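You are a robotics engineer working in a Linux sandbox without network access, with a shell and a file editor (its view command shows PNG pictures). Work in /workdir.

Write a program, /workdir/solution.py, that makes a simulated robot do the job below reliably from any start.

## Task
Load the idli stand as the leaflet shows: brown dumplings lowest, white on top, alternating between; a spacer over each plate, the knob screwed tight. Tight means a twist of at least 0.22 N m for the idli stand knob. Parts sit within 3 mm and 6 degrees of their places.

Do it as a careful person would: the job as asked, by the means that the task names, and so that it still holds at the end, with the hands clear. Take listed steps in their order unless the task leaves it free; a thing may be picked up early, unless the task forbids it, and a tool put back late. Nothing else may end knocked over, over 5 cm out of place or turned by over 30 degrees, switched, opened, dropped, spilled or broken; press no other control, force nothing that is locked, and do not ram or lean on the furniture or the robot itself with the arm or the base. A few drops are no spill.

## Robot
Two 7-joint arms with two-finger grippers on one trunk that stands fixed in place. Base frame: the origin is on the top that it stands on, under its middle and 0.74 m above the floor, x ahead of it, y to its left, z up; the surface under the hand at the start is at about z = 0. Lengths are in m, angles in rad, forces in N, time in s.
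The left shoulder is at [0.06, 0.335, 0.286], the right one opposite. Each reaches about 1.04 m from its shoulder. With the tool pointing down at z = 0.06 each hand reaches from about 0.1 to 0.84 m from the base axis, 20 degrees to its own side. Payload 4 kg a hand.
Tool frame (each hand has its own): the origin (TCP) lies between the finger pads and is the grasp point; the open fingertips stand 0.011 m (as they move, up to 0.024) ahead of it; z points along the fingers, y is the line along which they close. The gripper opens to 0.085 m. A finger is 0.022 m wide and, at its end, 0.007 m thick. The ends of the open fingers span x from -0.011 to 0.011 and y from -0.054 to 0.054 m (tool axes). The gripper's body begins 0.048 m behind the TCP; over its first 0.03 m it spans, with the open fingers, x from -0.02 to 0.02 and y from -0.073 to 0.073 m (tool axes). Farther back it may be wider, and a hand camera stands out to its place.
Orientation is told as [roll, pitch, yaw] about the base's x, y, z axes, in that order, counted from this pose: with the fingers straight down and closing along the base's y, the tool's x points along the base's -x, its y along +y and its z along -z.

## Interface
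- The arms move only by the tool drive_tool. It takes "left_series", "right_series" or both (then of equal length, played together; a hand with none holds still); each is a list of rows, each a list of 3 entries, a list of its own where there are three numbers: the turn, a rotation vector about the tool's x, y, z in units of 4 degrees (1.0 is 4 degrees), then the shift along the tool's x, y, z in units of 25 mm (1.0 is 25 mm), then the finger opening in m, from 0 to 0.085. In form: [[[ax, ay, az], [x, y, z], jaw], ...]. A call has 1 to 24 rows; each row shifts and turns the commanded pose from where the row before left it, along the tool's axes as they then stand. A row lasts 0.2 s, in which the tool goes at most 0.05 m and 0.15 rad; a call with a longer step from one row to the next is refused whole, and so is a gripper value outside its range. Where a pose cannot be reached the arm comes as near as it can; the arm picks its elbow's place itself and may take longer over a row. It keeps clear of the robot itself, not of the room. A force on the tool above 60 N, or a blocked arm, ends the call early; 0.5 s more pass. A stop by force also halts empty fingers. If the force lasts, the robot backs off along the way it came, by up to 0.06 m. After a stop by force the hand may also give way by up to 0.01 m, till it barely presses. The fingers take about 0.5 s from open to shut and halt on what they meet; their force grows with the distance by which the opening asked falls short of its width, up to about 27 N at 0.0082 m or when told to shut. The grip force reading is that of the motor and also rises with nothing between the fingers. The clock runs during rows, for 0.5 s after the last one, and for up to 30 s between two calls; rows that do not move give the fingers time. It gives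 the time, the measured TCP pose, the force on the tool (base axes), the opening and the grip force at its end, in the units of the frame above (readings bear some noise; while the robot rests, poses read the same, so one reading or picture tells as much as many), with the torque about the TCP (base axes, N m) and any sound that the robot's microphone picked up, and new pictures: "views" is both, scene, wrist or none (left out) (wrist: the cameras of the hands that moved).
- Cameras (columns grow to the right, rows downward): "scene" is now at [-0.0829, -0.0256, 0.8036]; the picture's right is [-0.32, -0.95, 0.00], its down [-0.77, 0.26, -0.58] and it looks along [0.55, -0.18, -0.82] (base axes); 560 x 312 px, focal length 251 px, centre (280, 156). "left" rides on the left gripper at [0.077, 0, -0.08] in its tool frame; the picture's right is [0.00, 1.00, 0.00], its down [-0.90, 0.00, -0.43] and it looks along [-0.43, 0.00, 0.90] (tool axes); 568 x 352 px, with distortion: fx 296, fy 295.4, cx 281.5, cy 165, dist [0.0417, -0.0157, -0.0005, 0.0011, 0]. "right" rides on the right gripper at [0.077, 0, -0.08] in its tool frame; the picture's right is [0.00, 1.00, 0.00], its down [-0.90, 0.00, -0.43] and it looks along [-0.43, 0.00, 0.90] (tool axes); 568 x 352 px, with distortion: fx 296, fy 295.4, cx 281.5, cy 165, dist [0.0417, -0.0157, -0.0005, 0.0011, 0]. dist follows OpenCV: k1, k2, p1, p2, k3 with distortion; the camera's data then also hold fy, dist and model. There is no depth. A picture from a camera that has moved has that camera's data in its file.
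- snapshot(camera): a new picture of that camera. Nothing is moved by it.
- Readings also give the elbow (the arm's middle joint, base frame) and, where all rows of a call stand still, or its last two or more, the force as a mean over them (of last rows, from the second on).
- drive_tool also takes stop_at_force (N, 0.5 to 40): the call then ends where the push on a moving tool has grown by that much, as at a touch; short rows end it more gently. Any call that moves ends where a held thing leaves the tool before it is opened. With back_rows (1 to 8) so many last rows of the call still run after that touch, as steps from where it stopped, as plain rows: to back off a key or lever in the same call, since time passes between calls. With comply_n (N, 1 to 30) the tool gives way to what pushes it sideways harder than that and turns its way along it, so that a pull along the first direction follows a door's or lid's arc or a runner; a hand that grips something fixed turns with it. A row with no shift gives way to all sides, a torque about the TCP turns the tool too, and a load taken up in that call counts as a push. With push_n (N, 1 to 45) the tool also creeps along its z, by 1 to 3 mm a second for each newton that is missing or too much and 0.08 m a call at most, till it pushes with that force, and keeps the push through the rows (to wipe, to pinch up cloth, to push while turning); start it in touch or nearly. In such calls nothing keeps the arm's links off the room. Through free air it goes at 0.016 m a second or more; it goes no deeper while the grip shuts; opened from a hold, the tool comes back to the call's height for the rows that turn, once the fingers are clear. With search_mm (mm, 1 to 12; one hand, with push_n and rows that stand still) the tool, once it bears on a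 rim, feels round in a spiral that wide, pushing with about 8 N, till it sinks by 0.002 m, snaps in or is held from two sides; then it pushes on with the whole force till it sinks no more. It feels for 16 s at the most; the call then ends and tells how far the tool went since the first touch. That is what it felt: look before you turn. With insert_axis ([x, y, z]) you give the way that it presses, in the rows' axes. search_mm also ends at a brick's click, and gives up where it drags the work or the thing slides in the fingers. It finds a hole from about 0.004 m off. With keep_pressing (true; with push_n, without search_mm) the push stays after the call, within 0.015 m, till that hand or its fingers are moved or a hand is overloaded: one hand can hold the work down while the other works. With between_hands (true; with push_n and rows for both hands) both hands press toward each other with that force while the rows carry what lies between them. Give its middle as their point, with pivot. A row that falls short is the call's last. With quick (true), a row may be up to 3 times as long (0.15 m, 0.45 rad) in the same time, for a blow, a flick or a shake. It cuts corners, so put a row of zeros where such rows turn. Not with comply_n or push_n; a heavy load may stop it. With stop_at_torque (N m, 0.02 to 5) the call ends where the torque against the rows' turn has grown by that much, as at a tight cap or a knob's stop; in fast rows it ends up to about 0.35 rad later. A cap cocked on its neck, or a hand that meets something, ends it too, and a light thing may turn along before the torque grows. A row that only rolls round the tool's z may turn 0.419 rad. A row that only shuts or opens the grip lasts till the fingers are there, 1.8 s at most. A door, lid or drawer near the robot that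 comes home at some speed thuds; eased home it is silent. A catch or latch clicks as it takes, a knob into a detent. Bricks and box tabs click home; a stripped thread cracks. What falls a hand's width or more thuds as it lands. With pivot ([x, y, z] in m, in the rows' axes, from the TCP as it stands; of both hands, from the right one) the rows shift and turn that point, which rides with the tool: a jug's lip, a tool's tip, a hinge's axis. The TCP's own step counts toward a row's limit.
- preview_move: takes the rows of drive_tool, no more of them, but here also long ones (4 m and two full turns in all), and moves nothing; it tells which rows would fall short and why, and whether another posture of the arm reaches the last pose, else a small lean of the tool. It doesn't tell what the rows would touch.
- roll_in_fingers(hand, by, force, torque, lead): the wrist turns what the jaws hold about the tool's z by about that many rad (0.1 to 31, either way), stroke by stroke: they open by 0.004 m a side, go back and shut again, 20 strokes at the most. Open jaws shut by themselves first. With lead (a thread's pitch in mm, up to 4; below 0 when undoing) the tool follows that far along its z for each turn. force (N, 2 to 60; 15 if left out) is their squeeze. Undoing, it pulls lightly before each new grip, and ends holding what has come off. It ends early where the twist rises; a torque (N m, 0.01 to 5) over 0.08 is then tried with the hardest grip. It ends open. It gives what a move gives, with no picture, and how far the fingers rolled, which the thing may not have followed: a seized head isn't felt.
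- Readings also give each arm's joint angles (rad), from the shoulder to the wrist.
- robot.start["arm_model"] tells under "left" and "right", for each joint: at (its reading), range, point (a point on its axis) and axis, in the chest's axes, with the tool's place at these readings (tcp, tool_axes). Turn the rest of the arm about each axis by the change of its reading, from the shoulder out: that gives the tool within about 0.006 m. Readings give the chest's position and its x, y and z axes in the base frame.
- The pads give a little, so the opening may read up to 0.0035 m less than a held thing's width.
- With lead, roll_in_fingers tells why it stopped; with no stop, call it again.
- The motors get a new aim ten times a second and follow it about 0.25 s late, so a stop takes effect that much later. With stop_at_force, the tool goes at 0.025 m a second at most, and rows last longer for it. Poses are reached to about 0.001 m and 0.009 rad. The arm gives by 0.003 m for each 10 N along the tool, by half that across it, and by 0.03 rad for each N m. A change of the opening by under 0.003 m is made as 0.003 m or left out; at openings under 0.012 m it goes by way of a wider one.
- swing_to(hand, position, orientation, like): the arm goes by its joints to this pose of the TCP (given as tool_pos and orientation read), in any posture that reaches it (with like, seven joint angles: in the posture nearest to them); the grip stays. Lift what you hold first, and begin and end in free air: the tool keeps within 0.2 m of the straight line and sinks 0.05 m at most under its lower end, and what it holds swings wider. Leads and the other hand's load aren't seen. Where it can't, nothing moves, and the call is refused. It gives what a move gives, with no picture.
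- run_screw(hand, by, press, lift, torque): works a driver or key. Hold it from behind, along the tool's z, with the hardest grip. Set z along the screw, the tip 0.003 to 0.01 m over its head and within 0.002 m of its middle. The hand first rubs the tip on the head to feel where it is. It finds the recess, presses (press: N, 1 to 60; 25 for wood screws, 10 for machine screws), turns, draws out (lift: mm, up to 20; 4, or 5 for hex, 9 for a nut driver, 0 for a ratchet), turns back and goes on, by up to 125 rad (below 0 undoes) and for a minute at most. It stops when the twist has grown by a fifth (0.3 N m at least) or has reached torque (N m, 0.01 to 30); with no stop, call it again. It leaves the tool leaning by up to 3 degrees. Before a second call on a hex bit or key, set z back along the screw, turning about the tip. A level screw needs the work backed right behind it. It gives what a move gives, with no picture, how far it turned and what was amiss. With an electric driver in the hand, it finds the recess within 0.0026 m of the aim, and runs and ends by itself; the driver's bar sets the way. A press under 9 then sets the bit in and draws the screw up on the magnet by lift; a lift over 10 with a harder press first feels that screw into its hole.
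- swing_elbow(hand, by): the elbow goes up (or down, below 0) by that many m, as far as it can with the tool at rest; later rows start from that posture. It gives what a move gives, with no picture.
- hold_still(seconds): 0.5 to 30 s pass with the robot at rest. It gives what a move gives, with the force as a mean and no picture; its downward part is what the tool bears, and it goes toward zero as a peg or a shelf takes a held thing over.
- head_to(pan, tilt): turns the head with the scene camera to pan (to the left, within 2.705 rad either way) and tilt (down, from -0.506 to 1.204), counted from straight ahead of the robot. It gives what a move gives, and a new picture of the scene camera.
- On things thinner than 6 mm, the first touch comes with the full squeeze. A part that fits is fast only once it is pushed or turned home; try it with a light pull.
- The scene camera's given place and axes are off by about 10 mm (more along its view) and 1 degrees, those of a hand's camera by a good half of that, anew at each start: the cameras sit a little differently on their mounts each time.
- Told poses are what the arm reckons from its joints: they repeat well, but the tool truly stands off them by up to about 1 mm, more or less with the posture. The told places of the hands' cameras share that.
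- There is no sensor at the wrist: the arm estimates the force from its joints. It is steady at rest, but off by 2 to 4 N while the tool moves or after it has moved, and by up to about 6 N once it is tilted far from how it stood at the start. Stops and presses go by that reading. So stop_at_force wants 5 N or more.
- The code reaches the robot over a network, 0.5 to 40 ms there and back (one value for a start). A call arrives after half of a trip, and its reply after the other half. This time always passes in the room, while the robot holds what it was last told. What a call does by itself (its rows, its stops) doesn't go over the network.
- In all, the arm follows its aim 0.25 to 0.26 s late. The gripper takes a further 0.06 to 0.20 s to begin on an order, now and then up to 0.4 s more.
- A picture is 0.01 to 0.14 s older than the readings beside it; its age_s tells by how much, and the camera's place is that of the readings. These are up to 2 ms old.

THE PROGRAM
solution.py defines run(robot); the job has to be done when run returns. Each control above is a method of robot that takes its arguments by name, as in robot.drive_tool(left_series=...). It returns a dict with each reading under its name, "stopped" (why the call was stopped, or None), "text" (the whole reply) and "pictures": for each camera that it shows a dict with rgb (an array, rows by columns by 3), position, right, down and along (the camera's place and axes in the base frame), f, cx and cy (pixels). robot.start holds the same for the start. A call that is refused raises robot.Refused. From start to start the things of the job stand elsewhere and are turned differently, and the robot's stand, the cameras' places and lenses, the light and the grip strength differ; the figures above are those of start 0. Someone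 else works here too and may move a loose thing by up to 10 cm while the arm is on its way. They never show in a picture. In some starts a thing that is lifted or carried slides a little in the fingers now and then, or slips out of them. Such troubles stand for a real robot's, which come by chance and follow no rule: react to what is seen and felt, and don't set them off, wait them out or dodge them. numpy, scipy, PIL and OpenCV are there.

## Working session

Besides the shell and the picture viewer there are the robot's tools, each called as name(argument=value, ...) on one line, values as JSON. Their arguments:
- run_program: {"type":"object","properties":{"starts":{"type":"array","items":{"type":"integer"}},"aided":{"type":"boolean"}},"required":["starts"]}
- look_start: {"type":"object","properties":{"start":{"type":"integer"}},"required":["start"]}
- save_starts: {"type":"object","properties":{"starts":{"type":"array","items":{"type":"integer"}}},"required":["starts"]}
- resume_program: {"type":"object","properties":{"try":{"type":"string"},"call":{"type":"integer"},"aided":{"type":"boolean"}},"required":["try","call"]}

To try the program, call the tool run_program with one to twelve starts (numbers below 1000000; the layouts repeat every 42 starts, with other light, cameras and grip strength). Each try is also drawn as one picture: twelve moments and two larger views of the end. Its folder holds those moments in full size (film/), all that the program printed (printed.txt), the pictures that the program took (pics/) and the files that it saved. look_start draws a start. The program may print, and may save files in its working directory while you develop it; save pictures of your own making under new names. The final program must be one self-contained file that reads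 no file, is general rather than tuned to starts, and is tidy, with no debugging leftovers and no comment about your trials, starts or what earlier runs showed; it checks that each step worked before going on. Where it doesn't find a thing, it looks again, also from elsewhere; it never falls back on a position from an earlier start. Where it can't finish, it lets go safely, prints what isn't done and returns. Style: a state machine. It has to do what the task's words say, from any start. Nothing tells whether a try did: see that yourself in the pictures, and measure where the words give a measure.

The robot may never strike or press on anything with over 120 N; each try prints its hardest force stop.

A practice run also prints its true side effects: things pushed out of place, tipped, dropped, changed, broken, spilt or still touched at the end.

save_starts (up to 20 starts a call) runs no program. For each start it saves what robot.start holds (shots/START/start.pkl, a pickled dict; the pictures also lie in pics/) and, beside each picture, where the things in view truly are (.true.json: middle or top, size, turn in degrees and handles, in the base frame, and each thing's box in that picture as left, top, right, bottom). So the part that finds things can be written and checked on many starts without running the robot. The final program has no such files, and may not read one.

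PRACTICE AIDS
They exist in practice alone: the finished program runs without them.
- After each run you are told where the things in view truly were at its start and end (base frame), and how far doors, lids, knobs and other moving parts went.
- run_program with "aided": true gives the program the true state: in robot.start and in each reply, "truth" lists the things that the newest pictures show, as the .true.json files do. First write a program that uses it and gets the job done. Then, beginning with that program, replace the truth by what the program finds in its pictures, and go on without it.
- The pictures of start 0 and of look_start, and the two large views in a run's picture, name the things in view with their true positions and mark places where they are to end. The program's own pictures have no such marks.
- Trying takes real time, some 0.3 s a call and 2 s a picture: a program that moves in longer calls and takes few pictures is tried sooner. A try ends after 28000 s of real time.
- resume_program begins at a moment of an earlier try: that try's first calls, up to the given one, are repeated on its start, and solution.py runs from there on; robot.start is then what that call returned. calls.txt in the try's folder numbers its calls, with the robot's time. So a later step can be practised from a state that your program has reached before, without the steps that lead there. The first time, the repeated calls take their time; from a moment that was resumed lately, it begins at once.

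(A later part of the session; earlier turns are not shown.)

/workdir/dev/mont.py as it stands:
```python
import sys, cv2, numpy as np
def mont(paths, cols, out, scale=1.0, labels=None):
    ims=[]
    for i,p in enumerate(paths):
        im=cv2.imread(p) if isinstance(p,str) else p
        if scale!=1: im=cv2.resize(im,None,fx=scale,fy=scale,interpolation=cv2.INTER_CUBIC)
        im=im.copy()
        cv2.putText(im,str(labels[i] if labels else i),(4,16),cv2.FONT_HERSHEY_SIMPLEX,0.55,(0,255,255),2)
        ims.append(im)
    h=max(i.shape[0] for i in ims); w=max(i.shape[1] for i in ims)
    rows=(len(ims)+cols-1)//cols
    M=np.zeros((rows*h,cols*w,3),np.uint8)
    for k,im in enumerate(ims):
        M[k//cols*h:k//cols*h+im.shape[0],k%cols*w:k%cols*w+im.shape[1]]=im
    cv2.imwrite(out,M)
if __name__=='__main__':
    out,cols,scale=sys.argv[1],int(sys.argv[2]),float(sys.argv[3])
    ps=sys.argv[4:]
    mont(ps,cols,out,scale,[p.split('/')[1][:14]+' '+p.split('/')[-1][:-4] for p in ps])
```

View /workdir/dev/m1.png

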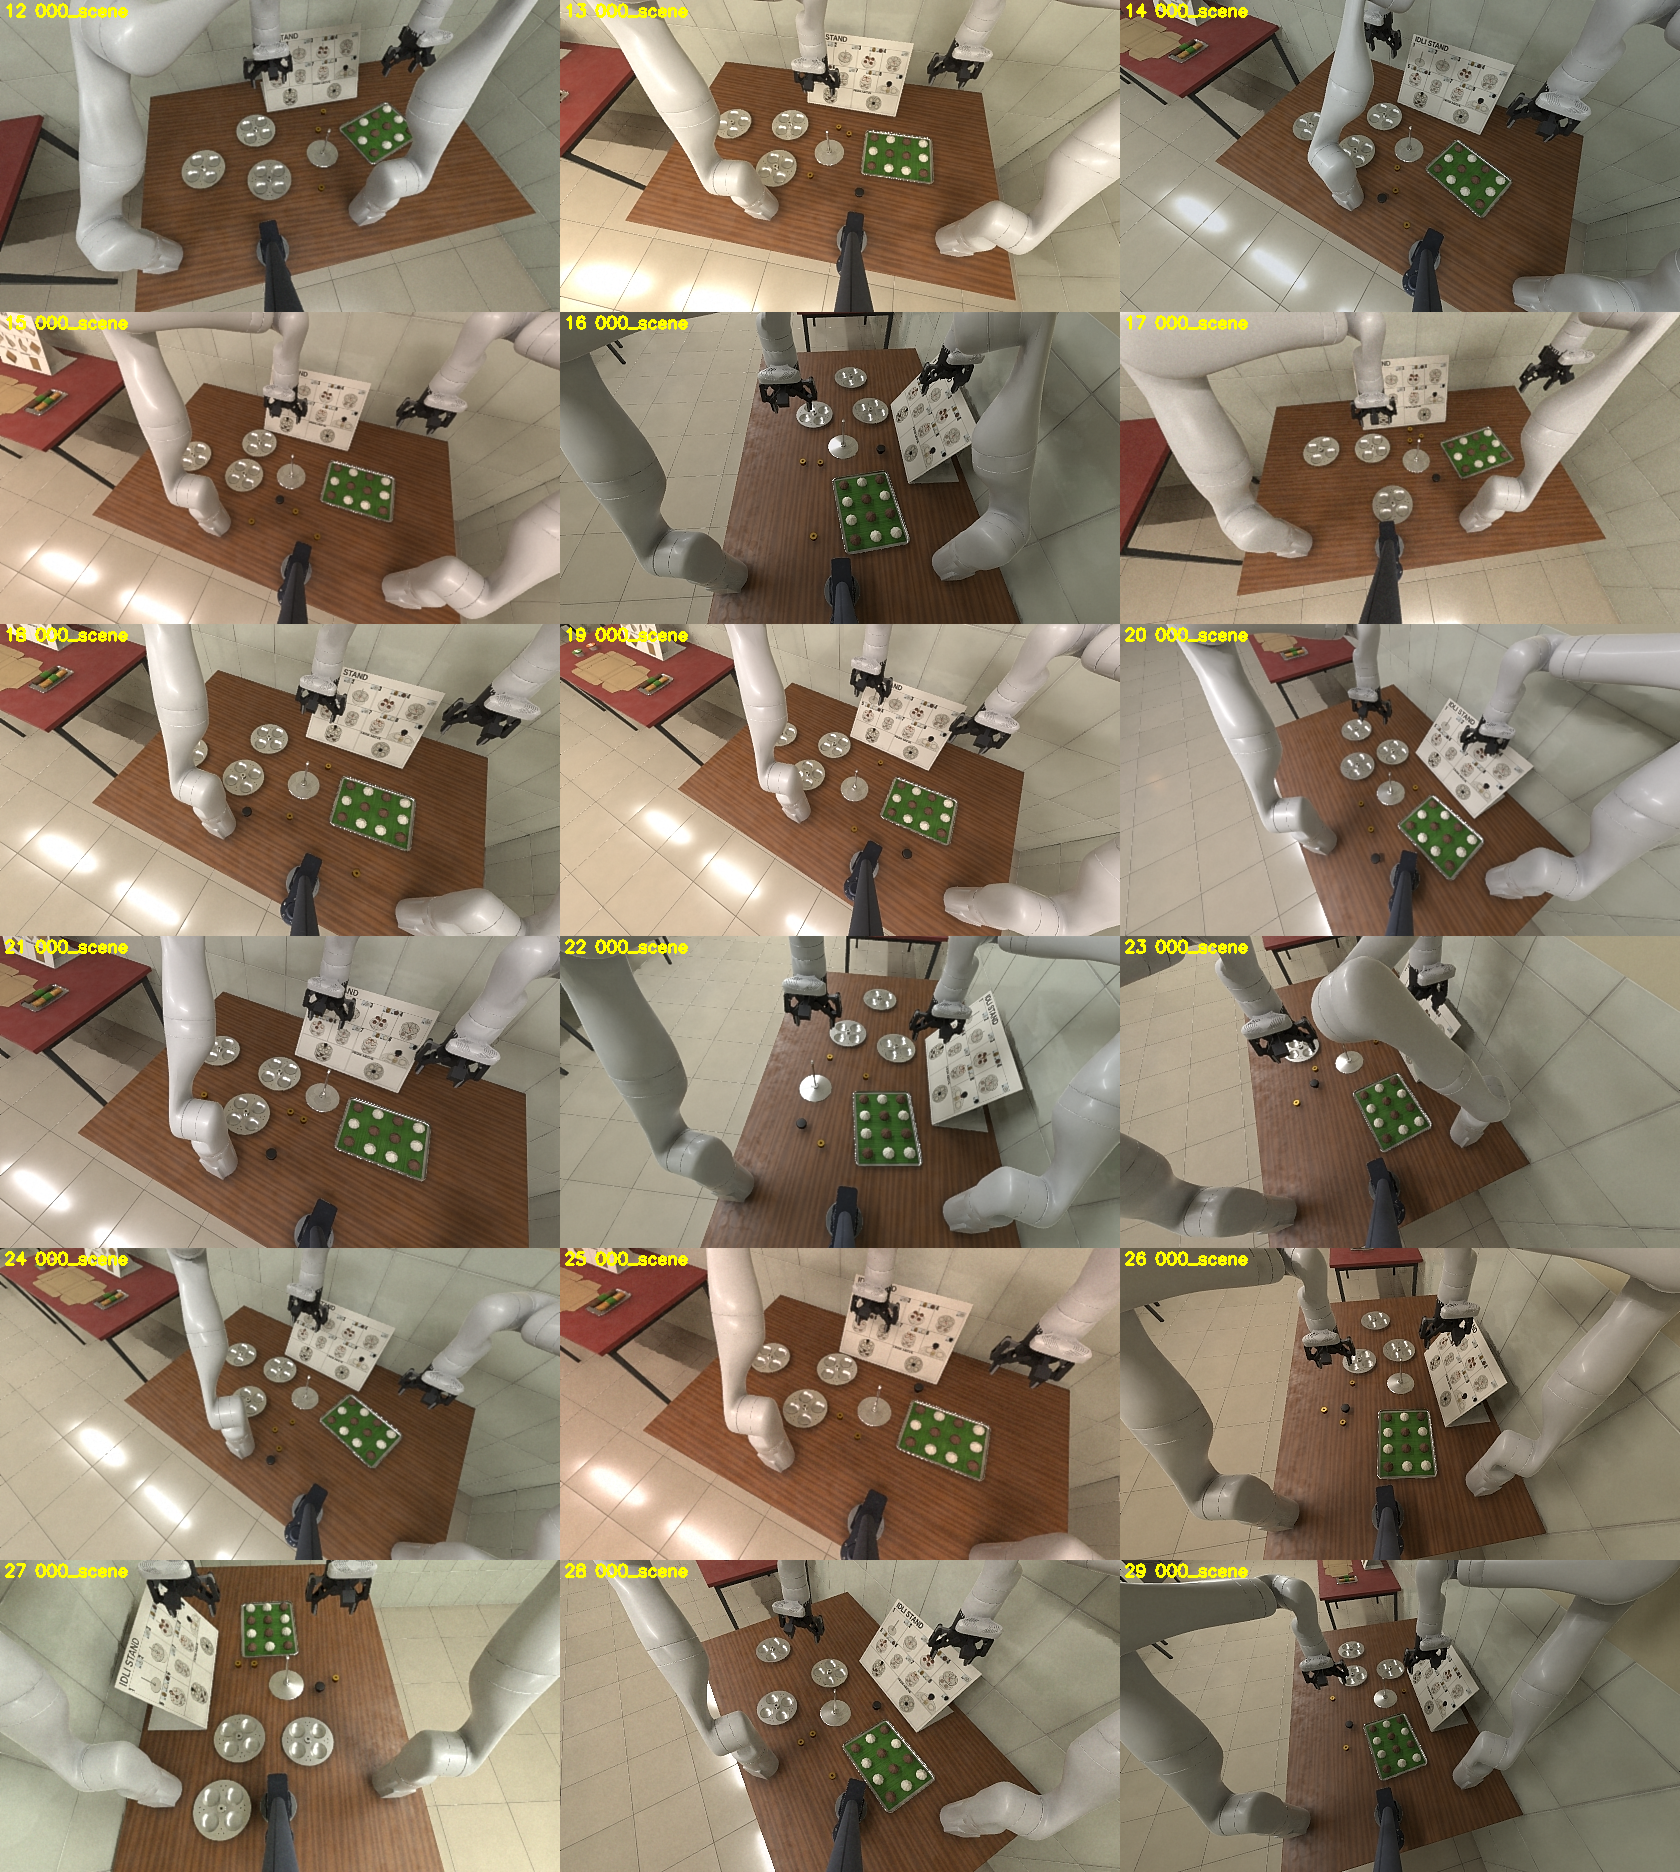

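```bash
cd /workdir; cat > dev/lib0.py <<'E'
import numpy as np, cv2, json
from scipy.spatial.transform import Rotation as Rot
R0=np.diag([-1.,1.,-1.])
def Rof(rpy): return Rot.from_euler('xyz',rpy).as_matrix()@R0
def rpy_of(R): return Rot.from_matrix(R@R0).as_euler('xyz')
class Bot:
    def __init__(s,robot):
        s.r=robot; s.st=robot.start; s.jaw={'left':0.085,'right':0.085}
    def pose(s,h): return np.array(s.st[h+'_tool_pos'],float),Rof(s.st[h+'_orientation'])
    def rows(s,p0,Ra,p1,Rb,jaw,step=0.04,ang=0.12):
        rv=Rot.from_matrix(Ra.T@Rb).as_rotvec()
        n=max(1,int(np.ceil(max(np.linalg.norm(p1-p0)/step,np.linalg.norm(rv)/ang))))
        out=[];R=Ra
        for i in range(n):
            d=R.T@((p1-p0)/n)
            out.append([list(map(float,np.degrees(rv/n)/4)),list(map(float,d/0.025)),float(jaw)])
            R=R@Rot.from_rotvec(rv/n).as_matrix()
        return out
    def go(s,h,p,R=None,jaw=None,step=0.04,ang=0.12,views=None,**kw):
        if jaw is not None: s.jaw[h]=jaw
        p0,Ra=s.pose(h)
        if R is None: R=Ra
        rows=s.rows(p0,Ra,np.array(p,float),R,s.jaw[h],step,ang)
        while rows:
            k=dict(kw)
            if views and len(rows)<=24: k['views']=views
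            s.st=s.r.drive_tool(**{h+'_series':rows[:24]},**k); rows=rows[24:]
            if s.st['stopped']: print('stopped',s.st['stopped']); break
        q,Rq=s.pose(h)
        print(h,'go',np.round(p,4),'->',q,np.round(rpy_of(Rq),3),'err',np.round(1000*(q-p),1),round(Rot.from_matrix(R.T@Rq).magnitude(),4),'F',s.st[h+'_ft_force'],'w',s.st[h+'_width'],s.st[h+'_grasp_force'],'t',s.st['t'])
        return s.st
E
cat > solution.py <<'E'
import sys; sys.path.insert(0,'/workdir/dev')
E
cat dev/lib0.py > solution.py; cat >> solution.py <<'E'
def run(robot):
    import os; print(os.getcwd(), [a for a in dir(robot) if not a.startswith('_')])
    b=Bot(robot)
    print(robot.start.get('truth'))
    b.go('left',[0.42,0.22,0.27],Rof([0,-0.5,0]))
    print(b.st['text'])
    for y in (0.22,0.10,-0.02):
        b.go('left',[0.46,y,0.27],Rof([0,-0.6,0]),views='wrist')
        if y==0.10: b.go('right',[0.40,-0.35,0.28])
    for y in (-0.02,0.10,0.22):
        b.go('left',[0.49,y,0.17],Rof([0,-0.6,0]),views='wrist')
    print(b.st['text'])
    r=robot.snapshot(camera='left'); print(r.keys(), r['text'])
E
```

```text
(no output)
```

run_program(starts=[1], aided=true)

```text
start 1: the program ran to its end; ended at 11 s after 9 calls; force stops 0; side effects: none; picture: runs/004_start1/film.png
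truly, at the start (base frame, m): idli stand foot middle [0.226, 0.198, 0.081], turned 11.0 degrees; idli plate middle [0.218, 0.379, 0.013], turned -80.0 degrees; brass spacer middle [0.409, 0.117, 0.009], turned -147.0 degrees; ragi dumpling middle [0.269, 0.041, 0.021], turned -94.0 degrees; ragi dumpling middle [0.332, -0.031, 0.021], turned -57.0 degrees; ragi dumpling middle [0.395, -0.104, 0.021], turned -20.0 degrees; ragi dumpling middle [0.255, -0.162, 0.021], turned 17.0 degrees; idli plate middle [0.42, 0.38, 0.013], turned -70.0 degrees; brass spacer middle [0.13, -0.044, 0.009], turned 18.0 degrees; ragi dumpling middle [0.405, 0.032, 0.021], turned 54.0 degrees; rice dumpling middle [0.264, -0.027, 0.021], turned 91.0 degrees; ragi dumpling middle [0.327, -0.099, 0.021], turned 128.0 degrees; rice dumpling middle [0.391, -0.172, 0.021], turned 165.0 degrees; idli plate middle [0.24, 0.61, 0.013], turned -124.0 degrees; brass spacer middle [0.383, 0.233, 0.009], turned -159.0 degrees; rice dumpling middle [0.337, 0.037, 0.021], turned -158.0 degrees
truly, at the end (base frame, m): idli stand foot middle [0.226, 0.198, 0.081], turned 11.0 degrees; idli plate middle [0.218, 0.379, 0.013], turned -80.0 degrees; brass spacer middle [0.409, 0.117, 0.009], turned -147.0 degrees; ragi dumpling middle [0.269, 0.041, 0.021], turned -94.0 degrees; ragi dumpling middle [0.332, -0.031, 0.021], turned -57.0 degrees; ragi dumpling middle [0.395, -0.104, 0.021], turned -20.0 degrees; ragi dumpling middle [0.255, -0.162, 0.021], turned 17.0 degrees; idli plate middle [0.42, 0.38, 0.013], turned -70.0 degrees; brass spacer middle [0.13, -0.044, 0.009], turned 18.0 degrees; ragi dumpling middle [0.405, 0.032, 0.021], turned 54.0 degrees; rice dumpling middle [0.264, -0.027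, 0.021], turned 91.0 degrees; ragi dumpling middle [0.327, -0.099, 0.021], turned 128.0 degrees; rice dumpling middle [0.391, -0.172, 0.021], turned 165.0 degrees; idli plate middle [0.24, 0.61, 0.013], turned -124.0 degrees; brass spacer middle [0.383, 0.233, 0.009], turned -159.0 degrees; rice dumpling middle [0.337, 0.037, 0.021], turned -158.0 degrees
orce: 0.1
left_joint angles: [-0.192, -0.072, -0.613, 2.176, 0.291, 0.578, 2.503]
left_elbow: [0.026, 0.3301, 0.705]
right_tool_pos: [0.4428, -0.1234, 0.2781]
right_orientation: [0.0, 0.004, -0.002]
right_ft_force: [-0.4, 0.1, 0.1]
right_wrist_torque: [-0.02, -0.05, 0.01]
right_width: 0.0852
right_grasp_force: 0.0
right_joint angles: [0.044, 0.405, -0.653, 1.534, 0.25, 1.29, 2.412]
right_elbow: [0.222, -0.33, 0.6739]
left joints allow a turn about the tool's z of: [0.524, -6.283]
chest position: [0.0001, 0.0, 0.2858]
chest axes: [[1.0, 0.0, 0.0], [0.0, 1.0, 0.0], [0.0, 0.0, 1.0]]
head pan, tilt: [0.529, 1.059]
left go [0.46 0.22 0.27] -> [0.4605 0.2206 0.2695] [ 0.005 -0.59  -0.002] err [ 0.5  0.6 -0.5] 0.0109 F [0.5, 0.0, 0.8] w 0.0852 0.0 t 2.5
left go [0.46 0.1  0.27] -> [0.4597 0.0999 0.2699] [ 0.005 -0.606  0.   ] err [-0.3 -0.1 -0.1] 0.0078 F [0.9, 0.8, 0.7] w 0.0852 0.1 t 3.9
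right go [ 0.4  -0.35  0.28] -> [ 0.3997 -0.3501  0.2802] [ 0.003  0.    -0.002] err [-0.3 -0.1  0.2] 0.0036 F [0.5, 0.5, -0.9] w 0.0852 0.0 t 5.9
left go [ 0.46 -0.02  0.27] -> [ 0.4592 -0.0207  0.2703] [ 0.002 -0.606 -0.002] err [-0.8 -0.7  0.3] 0.0063 F [0.7, 0.3, 0.9] w 0.0852 0.0 t 7.4
left go [ 0.49 -0.02  0.17] -> [ 0.4888 -0.0201  0.1696] [-0.002 -0.599  0.002] err [-1.2 -0.1 -0.4] 0.0021 F [2.4, 0.7, 1.4] w 0.0852 0.0 t 8.5
left go [0.49 0.1  0.17] -> [0.4908 0.0995 0.1705] [-0.005 -0.601  0.002] err [ 0.8 -0.5  0.5] 0.0043 F [2.0, 0.5, 1.1] w 0.0852 0.1 t 9.8
left go [0.49 0.22 0.17] -> [0.4898 0.2208 0.1698] [ 0.007 -0.595 -0.005] err [-0.2  0.8 -0.2] 0.0077 F [1.9, 0.7, 1.3] w 0.0852 0.0 t 11.3
t: 11.3
left_tool_pos: [0.4898, 0.2208, 0.1698]
left_orientation: [0.007, -0.595, -0.005]
left_ft_force: [1.9, 0.7, 1.3]
left_wrist_torque: [-0.08, 0.46, -0.11]
left_width: 0.0852
left_grasp_force: 0.0
left_joint angles: [0.066, 0.298, -0.408, 2.299, 1.559, 0.353, 1.265]
left_elbow: [0.1811, 0.3277, 0.689]
right_tool_pos: [0.3999, -0.3499, 0.2801]
right_orientation: [0.002, 0.002, -0.002]
right_ft_force: [0.5, 0.9, -1.0]
right_wrist_torque: [-0.18, 0.06, 0.05]
right_width: 0.0852
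right_grasp_force: 0.0
right_joint angles: [-0.712, 0.176, -0.752, 1.808, 0.127, 1.208, 3.06]
right_elbow: [0.1078, -0.381, 0.7009]
left joints allow a turn about the tool's z of: [1.745, -4.189]
chest position: [0.0001, 0.0, 0.2858]
chest axes: [[1.0, 0.0001, 0.0], [-0.0001, 1.0, 0.0], [0.0, 0.0, 1.0]]
head pan, tilt: [0.529, 1.059]
dict_keys(['stopped', 'text', 'taken', 'truth', 'pictures']) taken
```

```bash
cd /workdir; ls runs/004_start1 runs/004_start1/pics; head -c 600 runs/004_start1/printed.txt; echo; cat runs/004_start1/calls.txt | cut -c1-300; python3 dev/mont.py dev/m1.png 3 1.0 runs/004_start1/pics/00[1-9]*_left.png
```

```text
runs/004_start1:
calls.txt
film
film.png
pics
printed.txt
solution.py

runs/004_start1/pics:
000_left.json
000_left.png
000_right.json
000_right.png
000_scene.json
000_scene.png
002_left.json
002_left.png
003_left.json
003_left.png
006_left.json
006_left.png
007_left.json
007_left.png
008_left.json
008_left.png
009_left.json
009_left.png
011_left.json
011_left.png
/workdir/runs/004_start1 ['Refused', 'start']
[{'name': 'idli stand foot', 'centre': [0.226, 0.198, 0.081], 'size': [0.124, 0.124, 0.163], 'yaw': 11.0, 'tilt': 0, 'foot_top_z': [0.0, 0.163]}, {'name': 'idli plate', 'centre': [0.218, 0.379, 0.013], 'size': [0.16, 0.16, 0.026], 'yaw': -80.0, 'tilt': 0, 'foot_top_z': [0.0, 0.026]}, {'name': 'brass spacer', 'centre': [0.409, 0.117, 0.009], 'size': [0.022, 0.021, 0.018], 'yaw': -147.0, 'tilt': 0, 'foot_top_z': [0.0, 0.018]}, {'name': 'ragi dumpling', 'centre': [0.269, 0.041, 0.021], 'size': [0.037, 0.037, 0.033], 'yaw': -94.0, 'tilt': 0, 'foot_top_
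1 1.6 s drive_tool
2 2.5 s drive_tool
3 3.9 s drive_tool
4 5.9 s drive_tool
5 7.4 s drive_tool
6 8.5 s drive_tool
7 9.8 s drive_tool
8 11.3 s drive_tool
9 11.4 s snapshot
```

View /workdir/dev/m1.png

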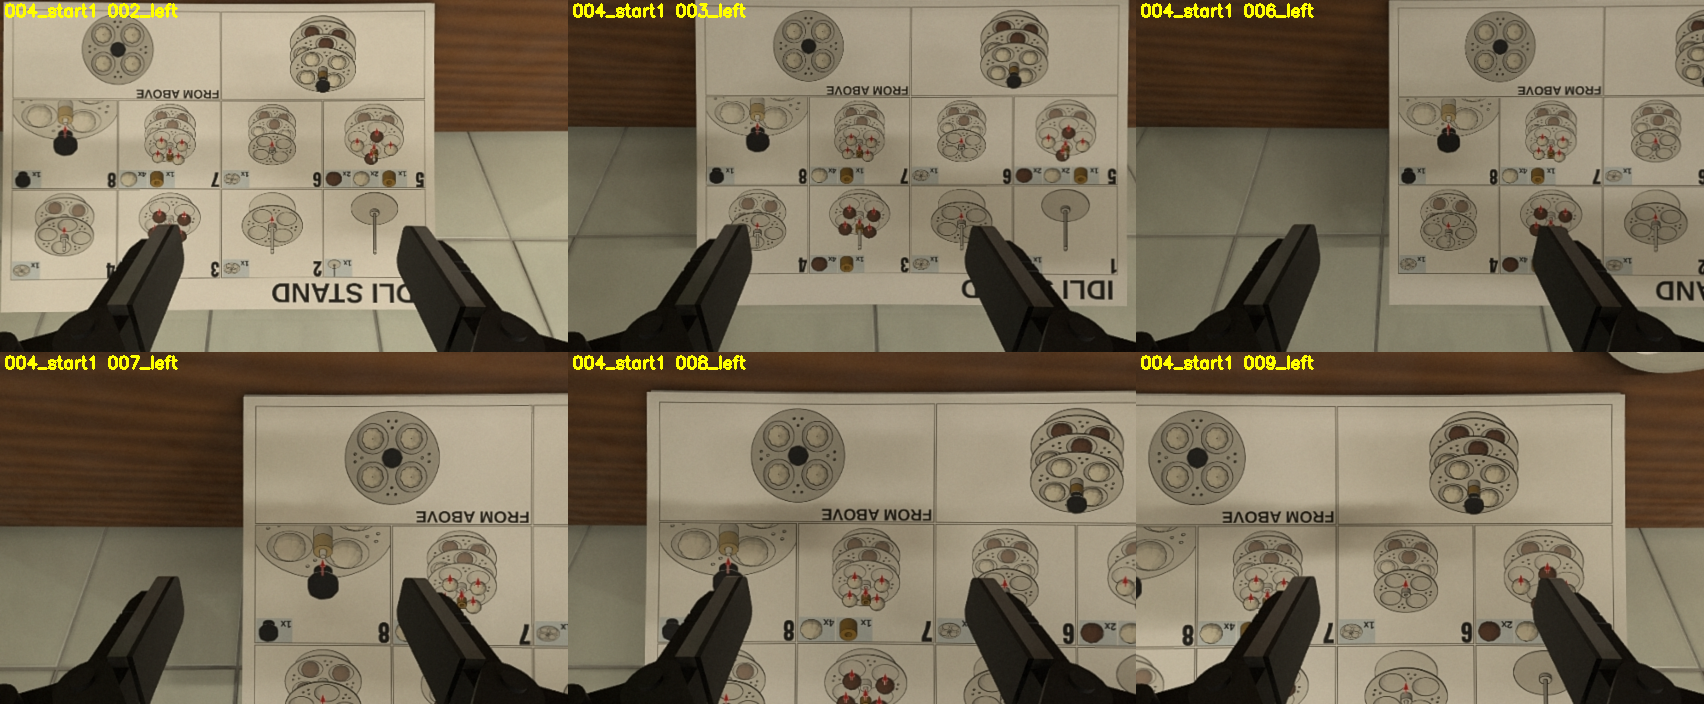

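```bash
cd /workdir; python3 -c "
import cv2
a=cv2.imread('runs/004_start1/pics/003_left.png')[::-1,::-1][30:352,0:450]
cv2.imwrite('dev/m1.png',cv2.resize(cv2.convertScaleAbs(a,alpha=1.4),None,fx=3.6,fy=3.6,interpolation=cv2.INTER_CUBIC))
a=cv2.imread('runs/004_start1/pics/009_left.png')[::-1,::-1][0:320,60:568]
cv2.imwrite('dev/m2.png',cv2.resize(cv2.convertScaleAbs(a,alpha=1.4),None,fx=3.2,fy=3.2,interpolation=cv2.INTER_CUBIC))
"
```

```text
(no output)
```

View /workdir/dev/m1.png

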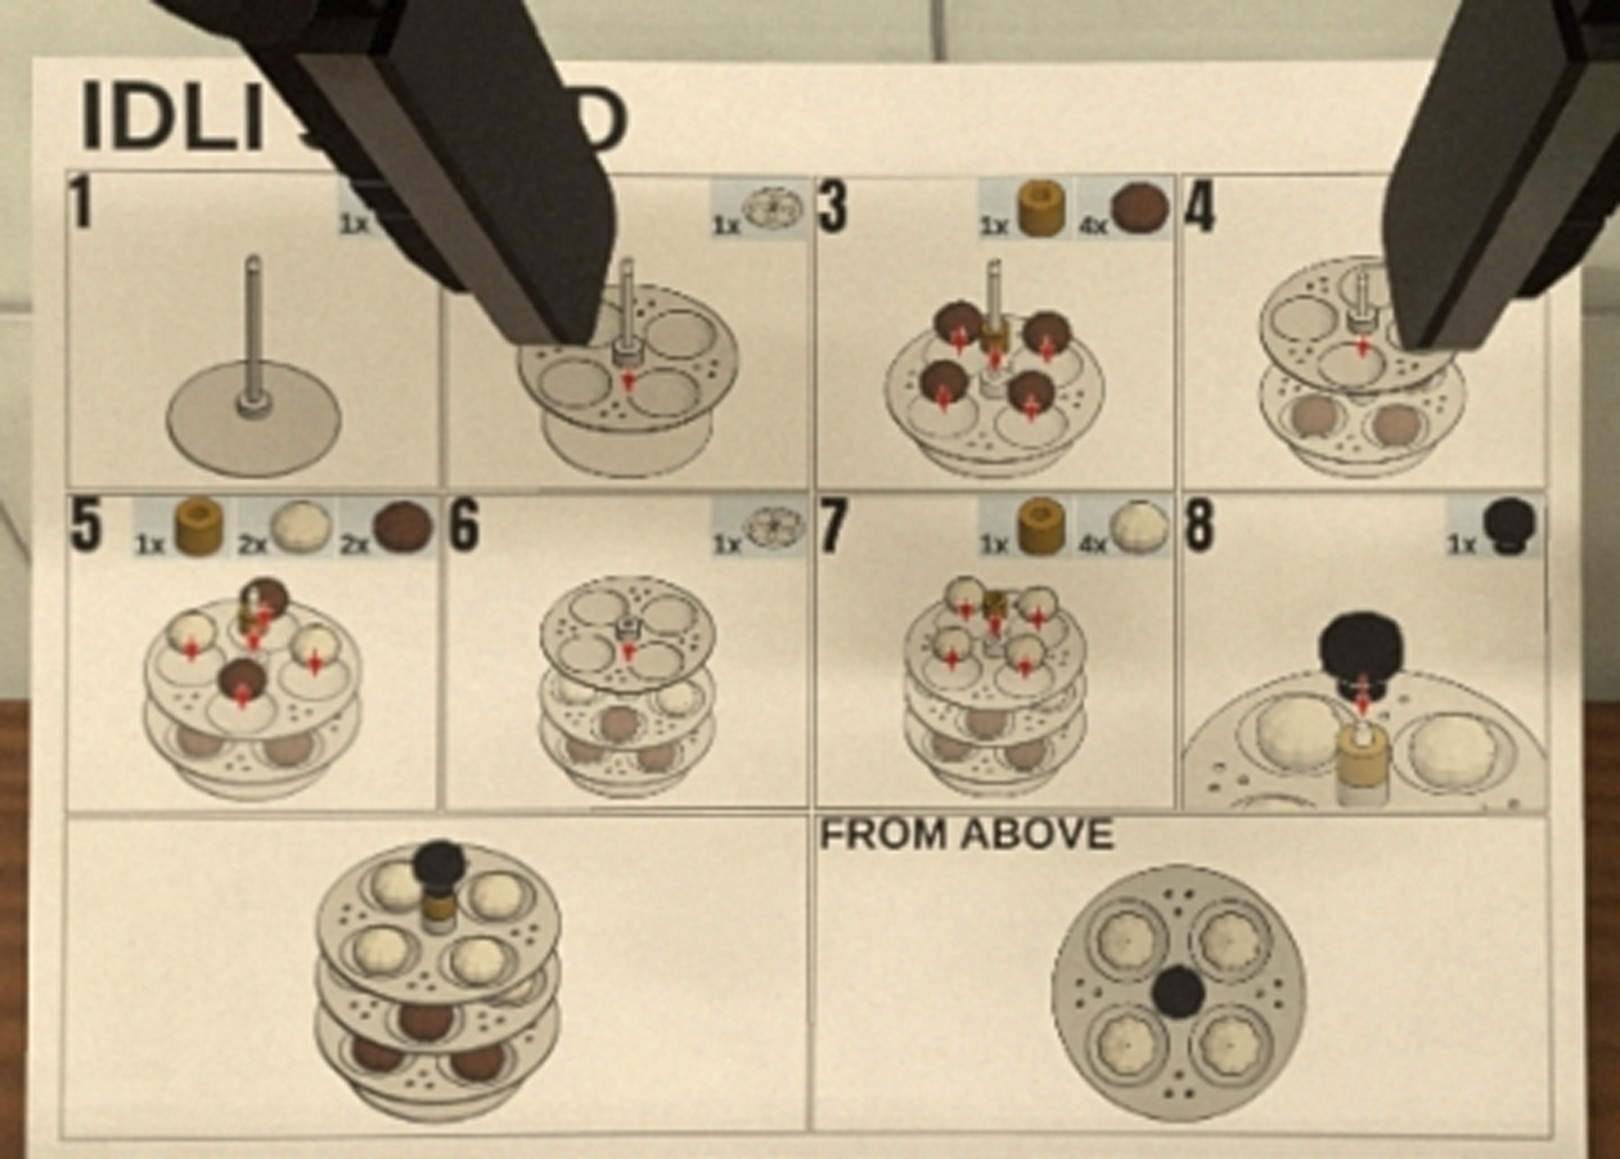

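View /workdir/dev/m2.png

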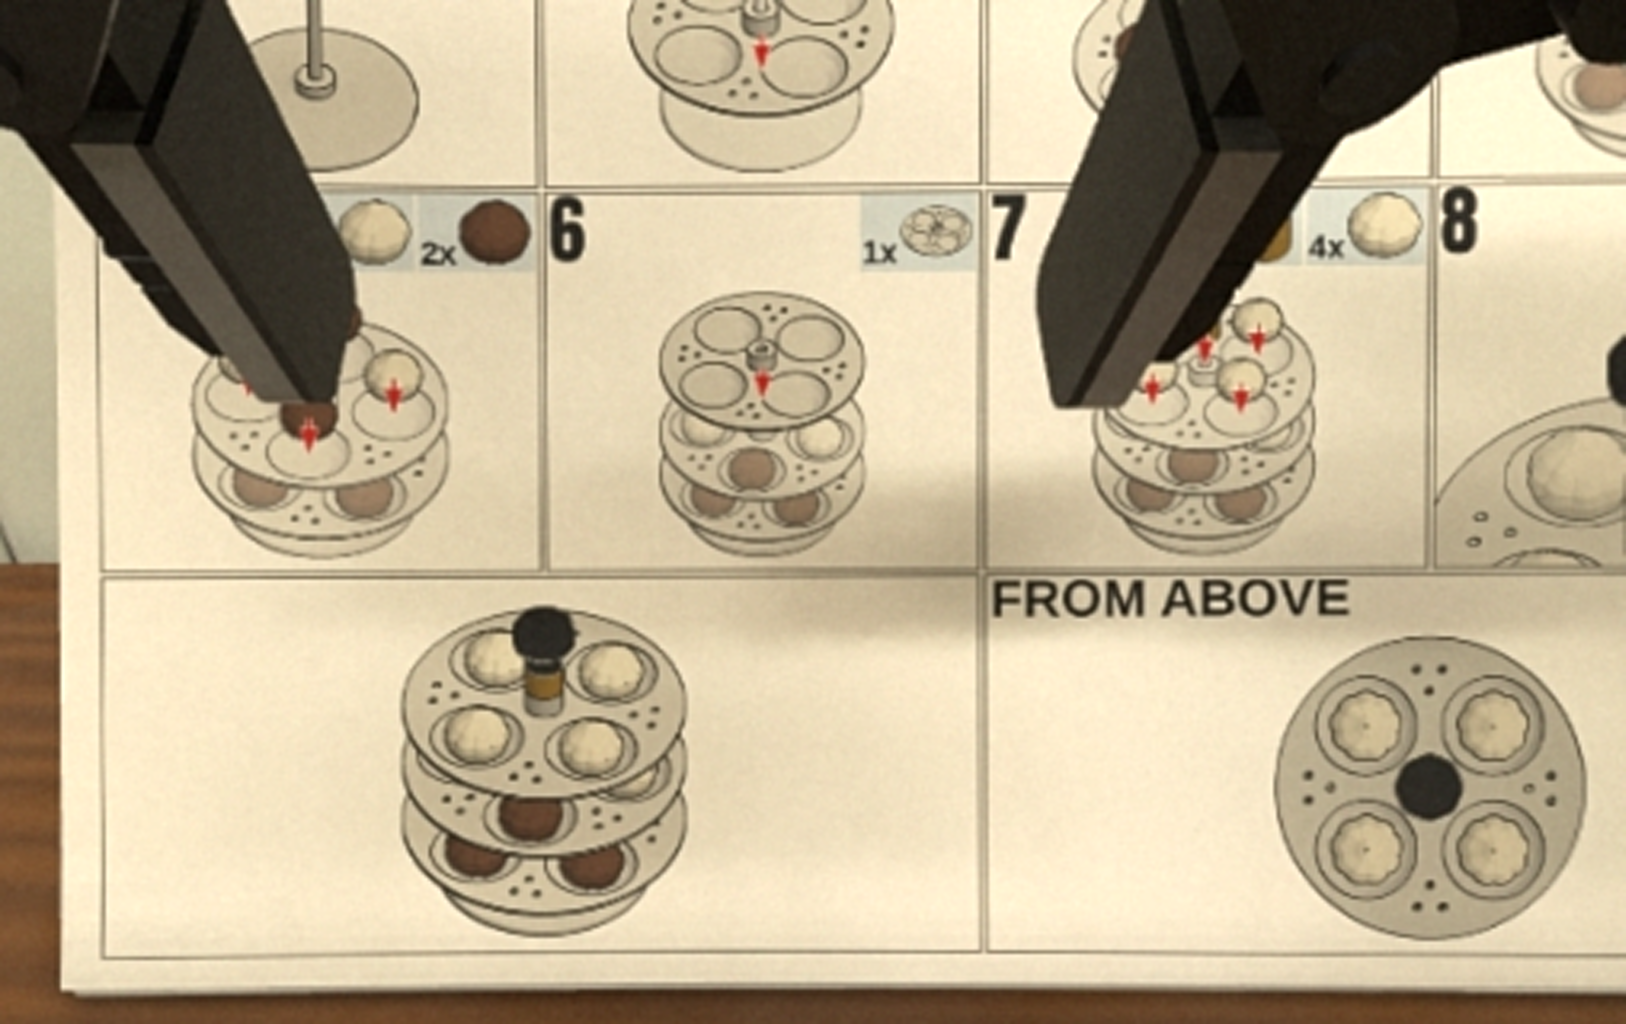

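```bash
cd /workdir; cat dev/lib0.py > solution.py; cat >> solution.py <<'E'
import pickle
def run(robot):
    b=Bot(robot); pics={}
    def v(name,h,p,rpy):
        r=b.go(h,p,Rof(rpy))
        b.st=robot.hold_still(seconds=0.5)
        s=robot.snapshot(camera=h)
        pics[name]=dict(s['pictures'][h],pose=b.pose(h))
        cv2.imwrite(name+'.png',s['pictures'][h]['rgb'][:,:,::-1])
    b.go('right',[0.35,-0.35,0.32])
    v('spacer_top','left',[0.567+0.03,0.205,0.05],[0,0,0])
    v('spacer_side','left',[0.567+0.02,0.205,0.06],[0,-0.8,0])
    b.go('left',[0.62,0.12,0.09],Rof([0,-0.8,0]))
    v('plate_side','left',[0.68,0.09,0.06],[0,-0.95,0])
    v('plate_obl','left',[0.74,0.07,0.08],[0,-0.5,0])
    v('plate_top','left',[0.756,0.053,0.07],[0,0,0])
    v('plate_top2','left',[0.79,0.053,0.12],[0,0.3,0])
    b.go('left',[0.70,0.053,0.25],Rof([0,0,0]))
    b.go('left',[0.545,-0.067,0.25],Rof([0,0,0]))
    v('rod_top','left',[0.545+0.04,-0.067,0.19],[0,0,0])
    v('rod_top2','left',[0.545+0.075,-0.067,0.19],[0,0.2,0])
    b.go('left',[0.545,-0.067,0.22],Rof([0,0,0]))
    v('rod_side','left',[0.545+0.02,-0.067,0.19],[0,-0.8,0])
    v('rod_side2','left',[0.545-0.03,-0.067,0.12],[0,-0.9,0])
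    b.go('left',[0.48,-0.067,0.25],Rof([0,0,0]))
    v('tray','left',[0.33,-0.10,0.16],[0,0,0])
    v('dump_top','left',[0.39,-0.07,0.06],[0,0,0])
    b.go('left',[0.39,-0.07,0.10],Rof([0,0,0]))
    v('dump_side','left',[0.36,-0.07,0.10],[0,-0.7,0])
    b.go('left',[0.36,0.0,0.25],Rof([0,0,0]))
    b.go('left',[0.40,0.25,0.25],Rof([0,0,0]))
    b.go('right',[0.45,-0.19,0.30])
    v('knob_top','right',[0.5,-0.19,0.12],[0,0,0])
    v('knob_side','right',[0.48,-0.19,0.10],[0,-0.7,0])
    pickle.dump(pics,open('pics.pkl','wb'))
E
```

```text
(no output)
```

run_program(starts=[0], aided=true)

```text
start 0: the program ran to its end; ended at 61 s after 55 calls; force stops 0; side effects: none; picture: runs/005_start0/film.png
truly, at the start (base frame, m): idli stand foot middle [0.545, -0.067, 0.081], turned 88.0 degrees; idli plate middle [0.756, 0.053, 0.013], turned -174.0 degrees; brass spacer middle [0.355, 0.172, 0.009], turned -137.0 degrees; ragi dumpling middle [0.377, -0.033, 0.021], turned -177.0 degrees; ragi dumpling middle [0.313, -0.104, 0.021], turned -140.0 degrees; ragi dumpling middle [0.248, -0.176, 0.021], turned -103.0 degrees; ragi dumpling middle [0.174, -0.043, 0.021], turned -66.0 degrees; idli plate middle [0.763, -0.164, 0.013], turned -167.0 degrees; brass spacer middle [0.411, 0.104, 0.009], turned 79.0 degrees; ragi dumpling middle [0.384, -0.169, 0.021], turned -29.0 degrees; rice dumpling middle [0.309, -0.036, 0.021], turned 8.0 degrees; ragi dumpling middle [0.245, -0.108, 0.021], turned 45.0 degrees; rice dumpling middle [0.18, -0.179, 0.021], turned 82.0 degrees; idli plate middle [1.014, -0.105, 0.013], turned 60.0 degrees; brass spacer middle [0.567, 0.205, 0.009], turned -15.0 degrees; rice dumpling middle [0.381, -0.101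, 0.021], turned 119.0 degrees
truly, at the end (base frame, m): idli stand foot middle [0.545, -0.067, 0.081], turned 88.0 degrees; idli plate middle [0.756, 0.053, 0.013], turned -174.0 degrees; ragi dumpling middle [0.377, -0.033, 0.021], turned -177.0 degrees; ragi dumpling middle [0.313, -0.104, 0.021], turned -140.0 degrees; ragi dumpling middle [0.174, -0.043, 0.021], turned -66.0 degrees; idli plate middle [0.763, -0.164, 0.013], turned -167.0 degrees; brass spacer middle [0.411, 0.104, 0.009], turned 79.0 degrees; ragi dumpling middle [0.384, -0.169, 0.021], turned -29.0 degrees; rice dumpling middle [0.309, -0.036, 0.021], turned 8.0 degrees; ragi dumpling middle [0.245, -0.108, 0.021], turned 45.0 degrees; rice dumpling middle [0.18, -0.179, 0.021], turned 82.0 degrees; idli plate middle [1.014, -0.105, 0.013], turned 60.0 degrees; brass spacer middle [0.485, 0.2, 0.009], turned -13.0 degrees; rice dumpling middle [0.381, -0.101, 0.021], turned 119.0 degrees; rice dumpling middle [0.316, -0.172, 0.021], turned 156.0 degrees; rice dumpling middle [0.242, -0.04, 0.021], turned -167.0 degrees
.1 t 20.9
left go [0.7   0.053 0.25 ] -> [0.7159 0.0535 0.1891] [ 0.    -0.03   0.003] err [ 15.9   0.5 -60.9] 0.0301 F [0.1, -1.2, -0.2] w 0.0853 0.1 t 24.8
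left go [ 0.545 -0.067  0.25 ] -> [ 0.5442 -0.0652  0.2521] [-0.005  0.    -0.005] err [-0.8  1.8  2.1] 0.0071 F [0.8, -0.5, 1.2] w 0.0853 0.1 t 26.9
left go [ 0.585 -0.067  0.19 ] -> [ 0.5853 -0.0682  0.1888] [0.002 0.007 0.   ] err [ 0.3 -1.2 -1.2] 0.0073 F [0.6, -1.7, -0.1] w 0.0853 0.0 t 27.8
left go [ 0.62  -0.067  0.19 ] -> [ 0.6053 -0.0667  0.1895] [-0.002  0.119  0.   ] err [-14.7   0.3  -0.5] 0.081 F [1.3, -2.4, 1.5] w 0.0853 0.0 t 30.3
left go [ 0.545 -0.067  0.22 ] -> [ 0.545  -0.0664  0.2196] [ 0.003 -0.004  0.005] err [ 0.   0.6 -0.4] 0.0071 F [2.5, -1.3, 0.0] w 0.0853 0.1 t 33.0
left go [ 0.565 -0.067  0.19 ] -> [ 0.5649 -0.0683  0.1905] [-0.004 -0.794 -0.   ] err [-0.1 -1.3  0.5] 0.0072 F [0.5, 2.0, 1.0] w 0.0853 0.1 t 35.0
left go [ 0.515 -0.067  0.12 ] -> [ 0.515  -0.0663  0.1205] [-0.004 -0.902 -0.002] err [0.  0.7 0.5] 0.006 F [-1.1, 1.5, 1.1] w 0.0853 0.0 t 37.3
left go [ 0.48  -0.067  0.25 ] -> [ 0.4792 -0.0673  0.2486] [ 0.002 -0.005 -0.003] err [-0.8 -0.3 -1.4] 0.0062 F [1.7, -1.3, 0.3] w 0.0853 0.1 t 40.6
left go [ 0.33 -0.1   0.16] -> [ 0.3295 -0.1007  0.1617] [ 0.002 -0.003  0.005] err [-0.5 -0.7  1.7] 0.0062 F [1.6, -0.2, 1.4] w 0.0853 0.1 t 42.1
left go [ 0.39 -0.07  0.06] -> [ 0.39   -0.0703  0.0592] [0.002 0.007 0.004] err [ 0.  -0.3 -0.8] 0.0083 F [0.1, -1.0, 1.1] w 0.0853 0.0 t 44.5
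left go [ 0.39 -0.07  0.1 ] -> [ 0.3898 -0.0707  0.1006] [-0.003 -0.004 -0.005] err [-0.2 -0.7  0.6] 0.0071 F [0.5, 0.0, -0.9] w 0.0853 0.1 t 46.6
left go [ 0.36 -0.07  0.1 ] -> [ 0.3599 -0.0697  0.0999] [-0.002 -0.693  0.   ] err [-0.1  0.3 -0.1] 0.0073 F [0.0, -0.8, 1.1] w 0.0853 0.0 t 48.9
left go [0.36 0.   0.25] -> [0.3595 0.0004 0.25  ] [-0.005 -0.004  0.   ] err [-0.5  0.4  0. ] 0.0064 F [0.3, -1.2, 1.2] w 0.0853 0.1 t 51.8
left go [0.4  0.25 0.25] -> [0.4    0.2507 0.2505] [0.    0.007 0.003] err [0.  0.7 0.5] 0.0076 F [-0.5, -1.3, 1.0] w 0.0853 0.0 t 53.9
right go [ 0.45 -0.19  0.3 ] -> [ 0.4498 -0.1899  0.2997] [0.    0.002 0.   ] err [-0.2  0.1 -0.3] 0.0028 F [-0.1, -0.6, 1.4] w 0.0853 0.0 t 55.6
right go [ 0.5  -0.19  0.12] -> [ 0.5005 -0.1897  0.1201] [0.    0.002 0.   ] err [0.5 0.3 0.1] 0.002 F [-2.7, 1.5, 2.3] w 0.0853 0.0 t 57.1
right go [ 0.48 -0.19  0.1 ] -> [ 0.4799 -0.1902  0.0997] [-0.    -0.702  0.004] err [-0.1 -0.2 -0.3] 0.0045 F [1.8, 3.4, -2.0] w 0.0853 0.1 t 60.2
```

```bash
cd /workdir; head -12 runs/005_start0/printed.txt; R=runs/005_start0; python3 dev/mont.py dev/m1.png 3 1.0 $R/{spacer_top,spacer_side,plate_side,plate_obl,plate_top,plate_top2,rod_top,rod_top2,rod_side,rod_side2,tray,dump_top,dump_side,knob_top,knob_side}.png
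```

```text
right go [ 0.35 -0.35  0.32] -> [ 0.3499 -0.3498  0.3201] [ 0.002 -0.007  0.   ] err [-0.1  0.2  0.1] 0.005 F [0.9, 0.9, -0.2] w 0.0853 0.0 t 2.6
left go [0.597 0.205 0.05 ] -> [0.598  0.2053 0.0503] [0.    0.002 0.   ] err [1.  0.3 0.3] 0.002 F [0.4, -1.4, 1.1] w 0.0853 0.0 t 4.7
left go [0.587 0.205 0.06 ] -> [0.5864 0.2051 0.0603] [ 0.002 -0.804  0.002] err [-0.6  0.1  0.3] 0.0055 F [-0.7, -0.3, -0.4] w 0.0853 0.0 t 8.3
left go [0.62 0.12 0.09] -> [0.6205 0.1208 0.0897] [ 0.004 -0.798 -0.003] err [ 0.5  0.8 -0.3] 0.0034 F [0.4, 1.5, 0.2] w 0.0853 0.0 t 11.3
left go [0.68 0.09 0.06] -> [0.6795 0.0893 0.0603] [-0.01  -0.948  0.009] err [-0.5 -0.7  0.3] 0.0062 F [-1.4, 1.2, -0.2] w 0.0853 0.0 t 12.2
left go [0.74 0.07 0.08] -> [0.7405 0.0706 0.0799] [-0.    -0.504 -0.002] err [ 0.5  0.6 -0.1] 0.0045 F [1.3, 0.6, -0.3] w 0.0853 0.1 t 15.1
left go [0.756 0.053 0.07 ] -> [0.7517 0.0545 0.0715] [-0.003 -0.052 -0.005] err [-4.3  1.5  1.5] 0.0523 F [2.2, 0.1, 0.5] w 0.0853 0.1 t 19.0
left go [0.79  0.053 0.12 ] -> [0.7517 0.0547 0.0714] [-0.003 -0.052 -0.005] err [-38.3   1.7 -48.6] 0.352 F [2.2, 0.2, 0.6] w 0.0853 0.1 t 20.9
left go [0.7   0.053 0.25 ] -> [0.7159 0.0535 0.1891] [ 0.    -0.03   0.003] err [ 15.9   0.5 -60.9] 0.0301 F [0.1, -1.2, -0.2] w 0.0853 0.1 t 24.8
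left go [ 0.545 -0.067  0.25 ] -> [ 0.5442 -0.0652  0.2521] [-0.005  0.    -0.005] err [-0.8  1.8  2.1] 0.0071 F [0.8, -0.5, 1.2] w 0.0853 0.1 t 26.9
left go [ 0.585 -0.067  0.19 ] -> [ 0.5853 -0.0682  0.1888] [0.002 0.007 0.   ] err [ 0.3 -1.2 -1.2] 0.0073 F [0.6, -1.7, -0.1] w 0.0853 0.0 t 27.8
left go [ 0.62  -0.067  0.19 ] -> [ 0.6053 -0.0667  0.1895] [-0.002  0.119  0.   ] err [-14.7   0.3  -0.5] 0.081 F [1.3, -2.4, 1.5] w 0.0853 0.0 t 30.3
```

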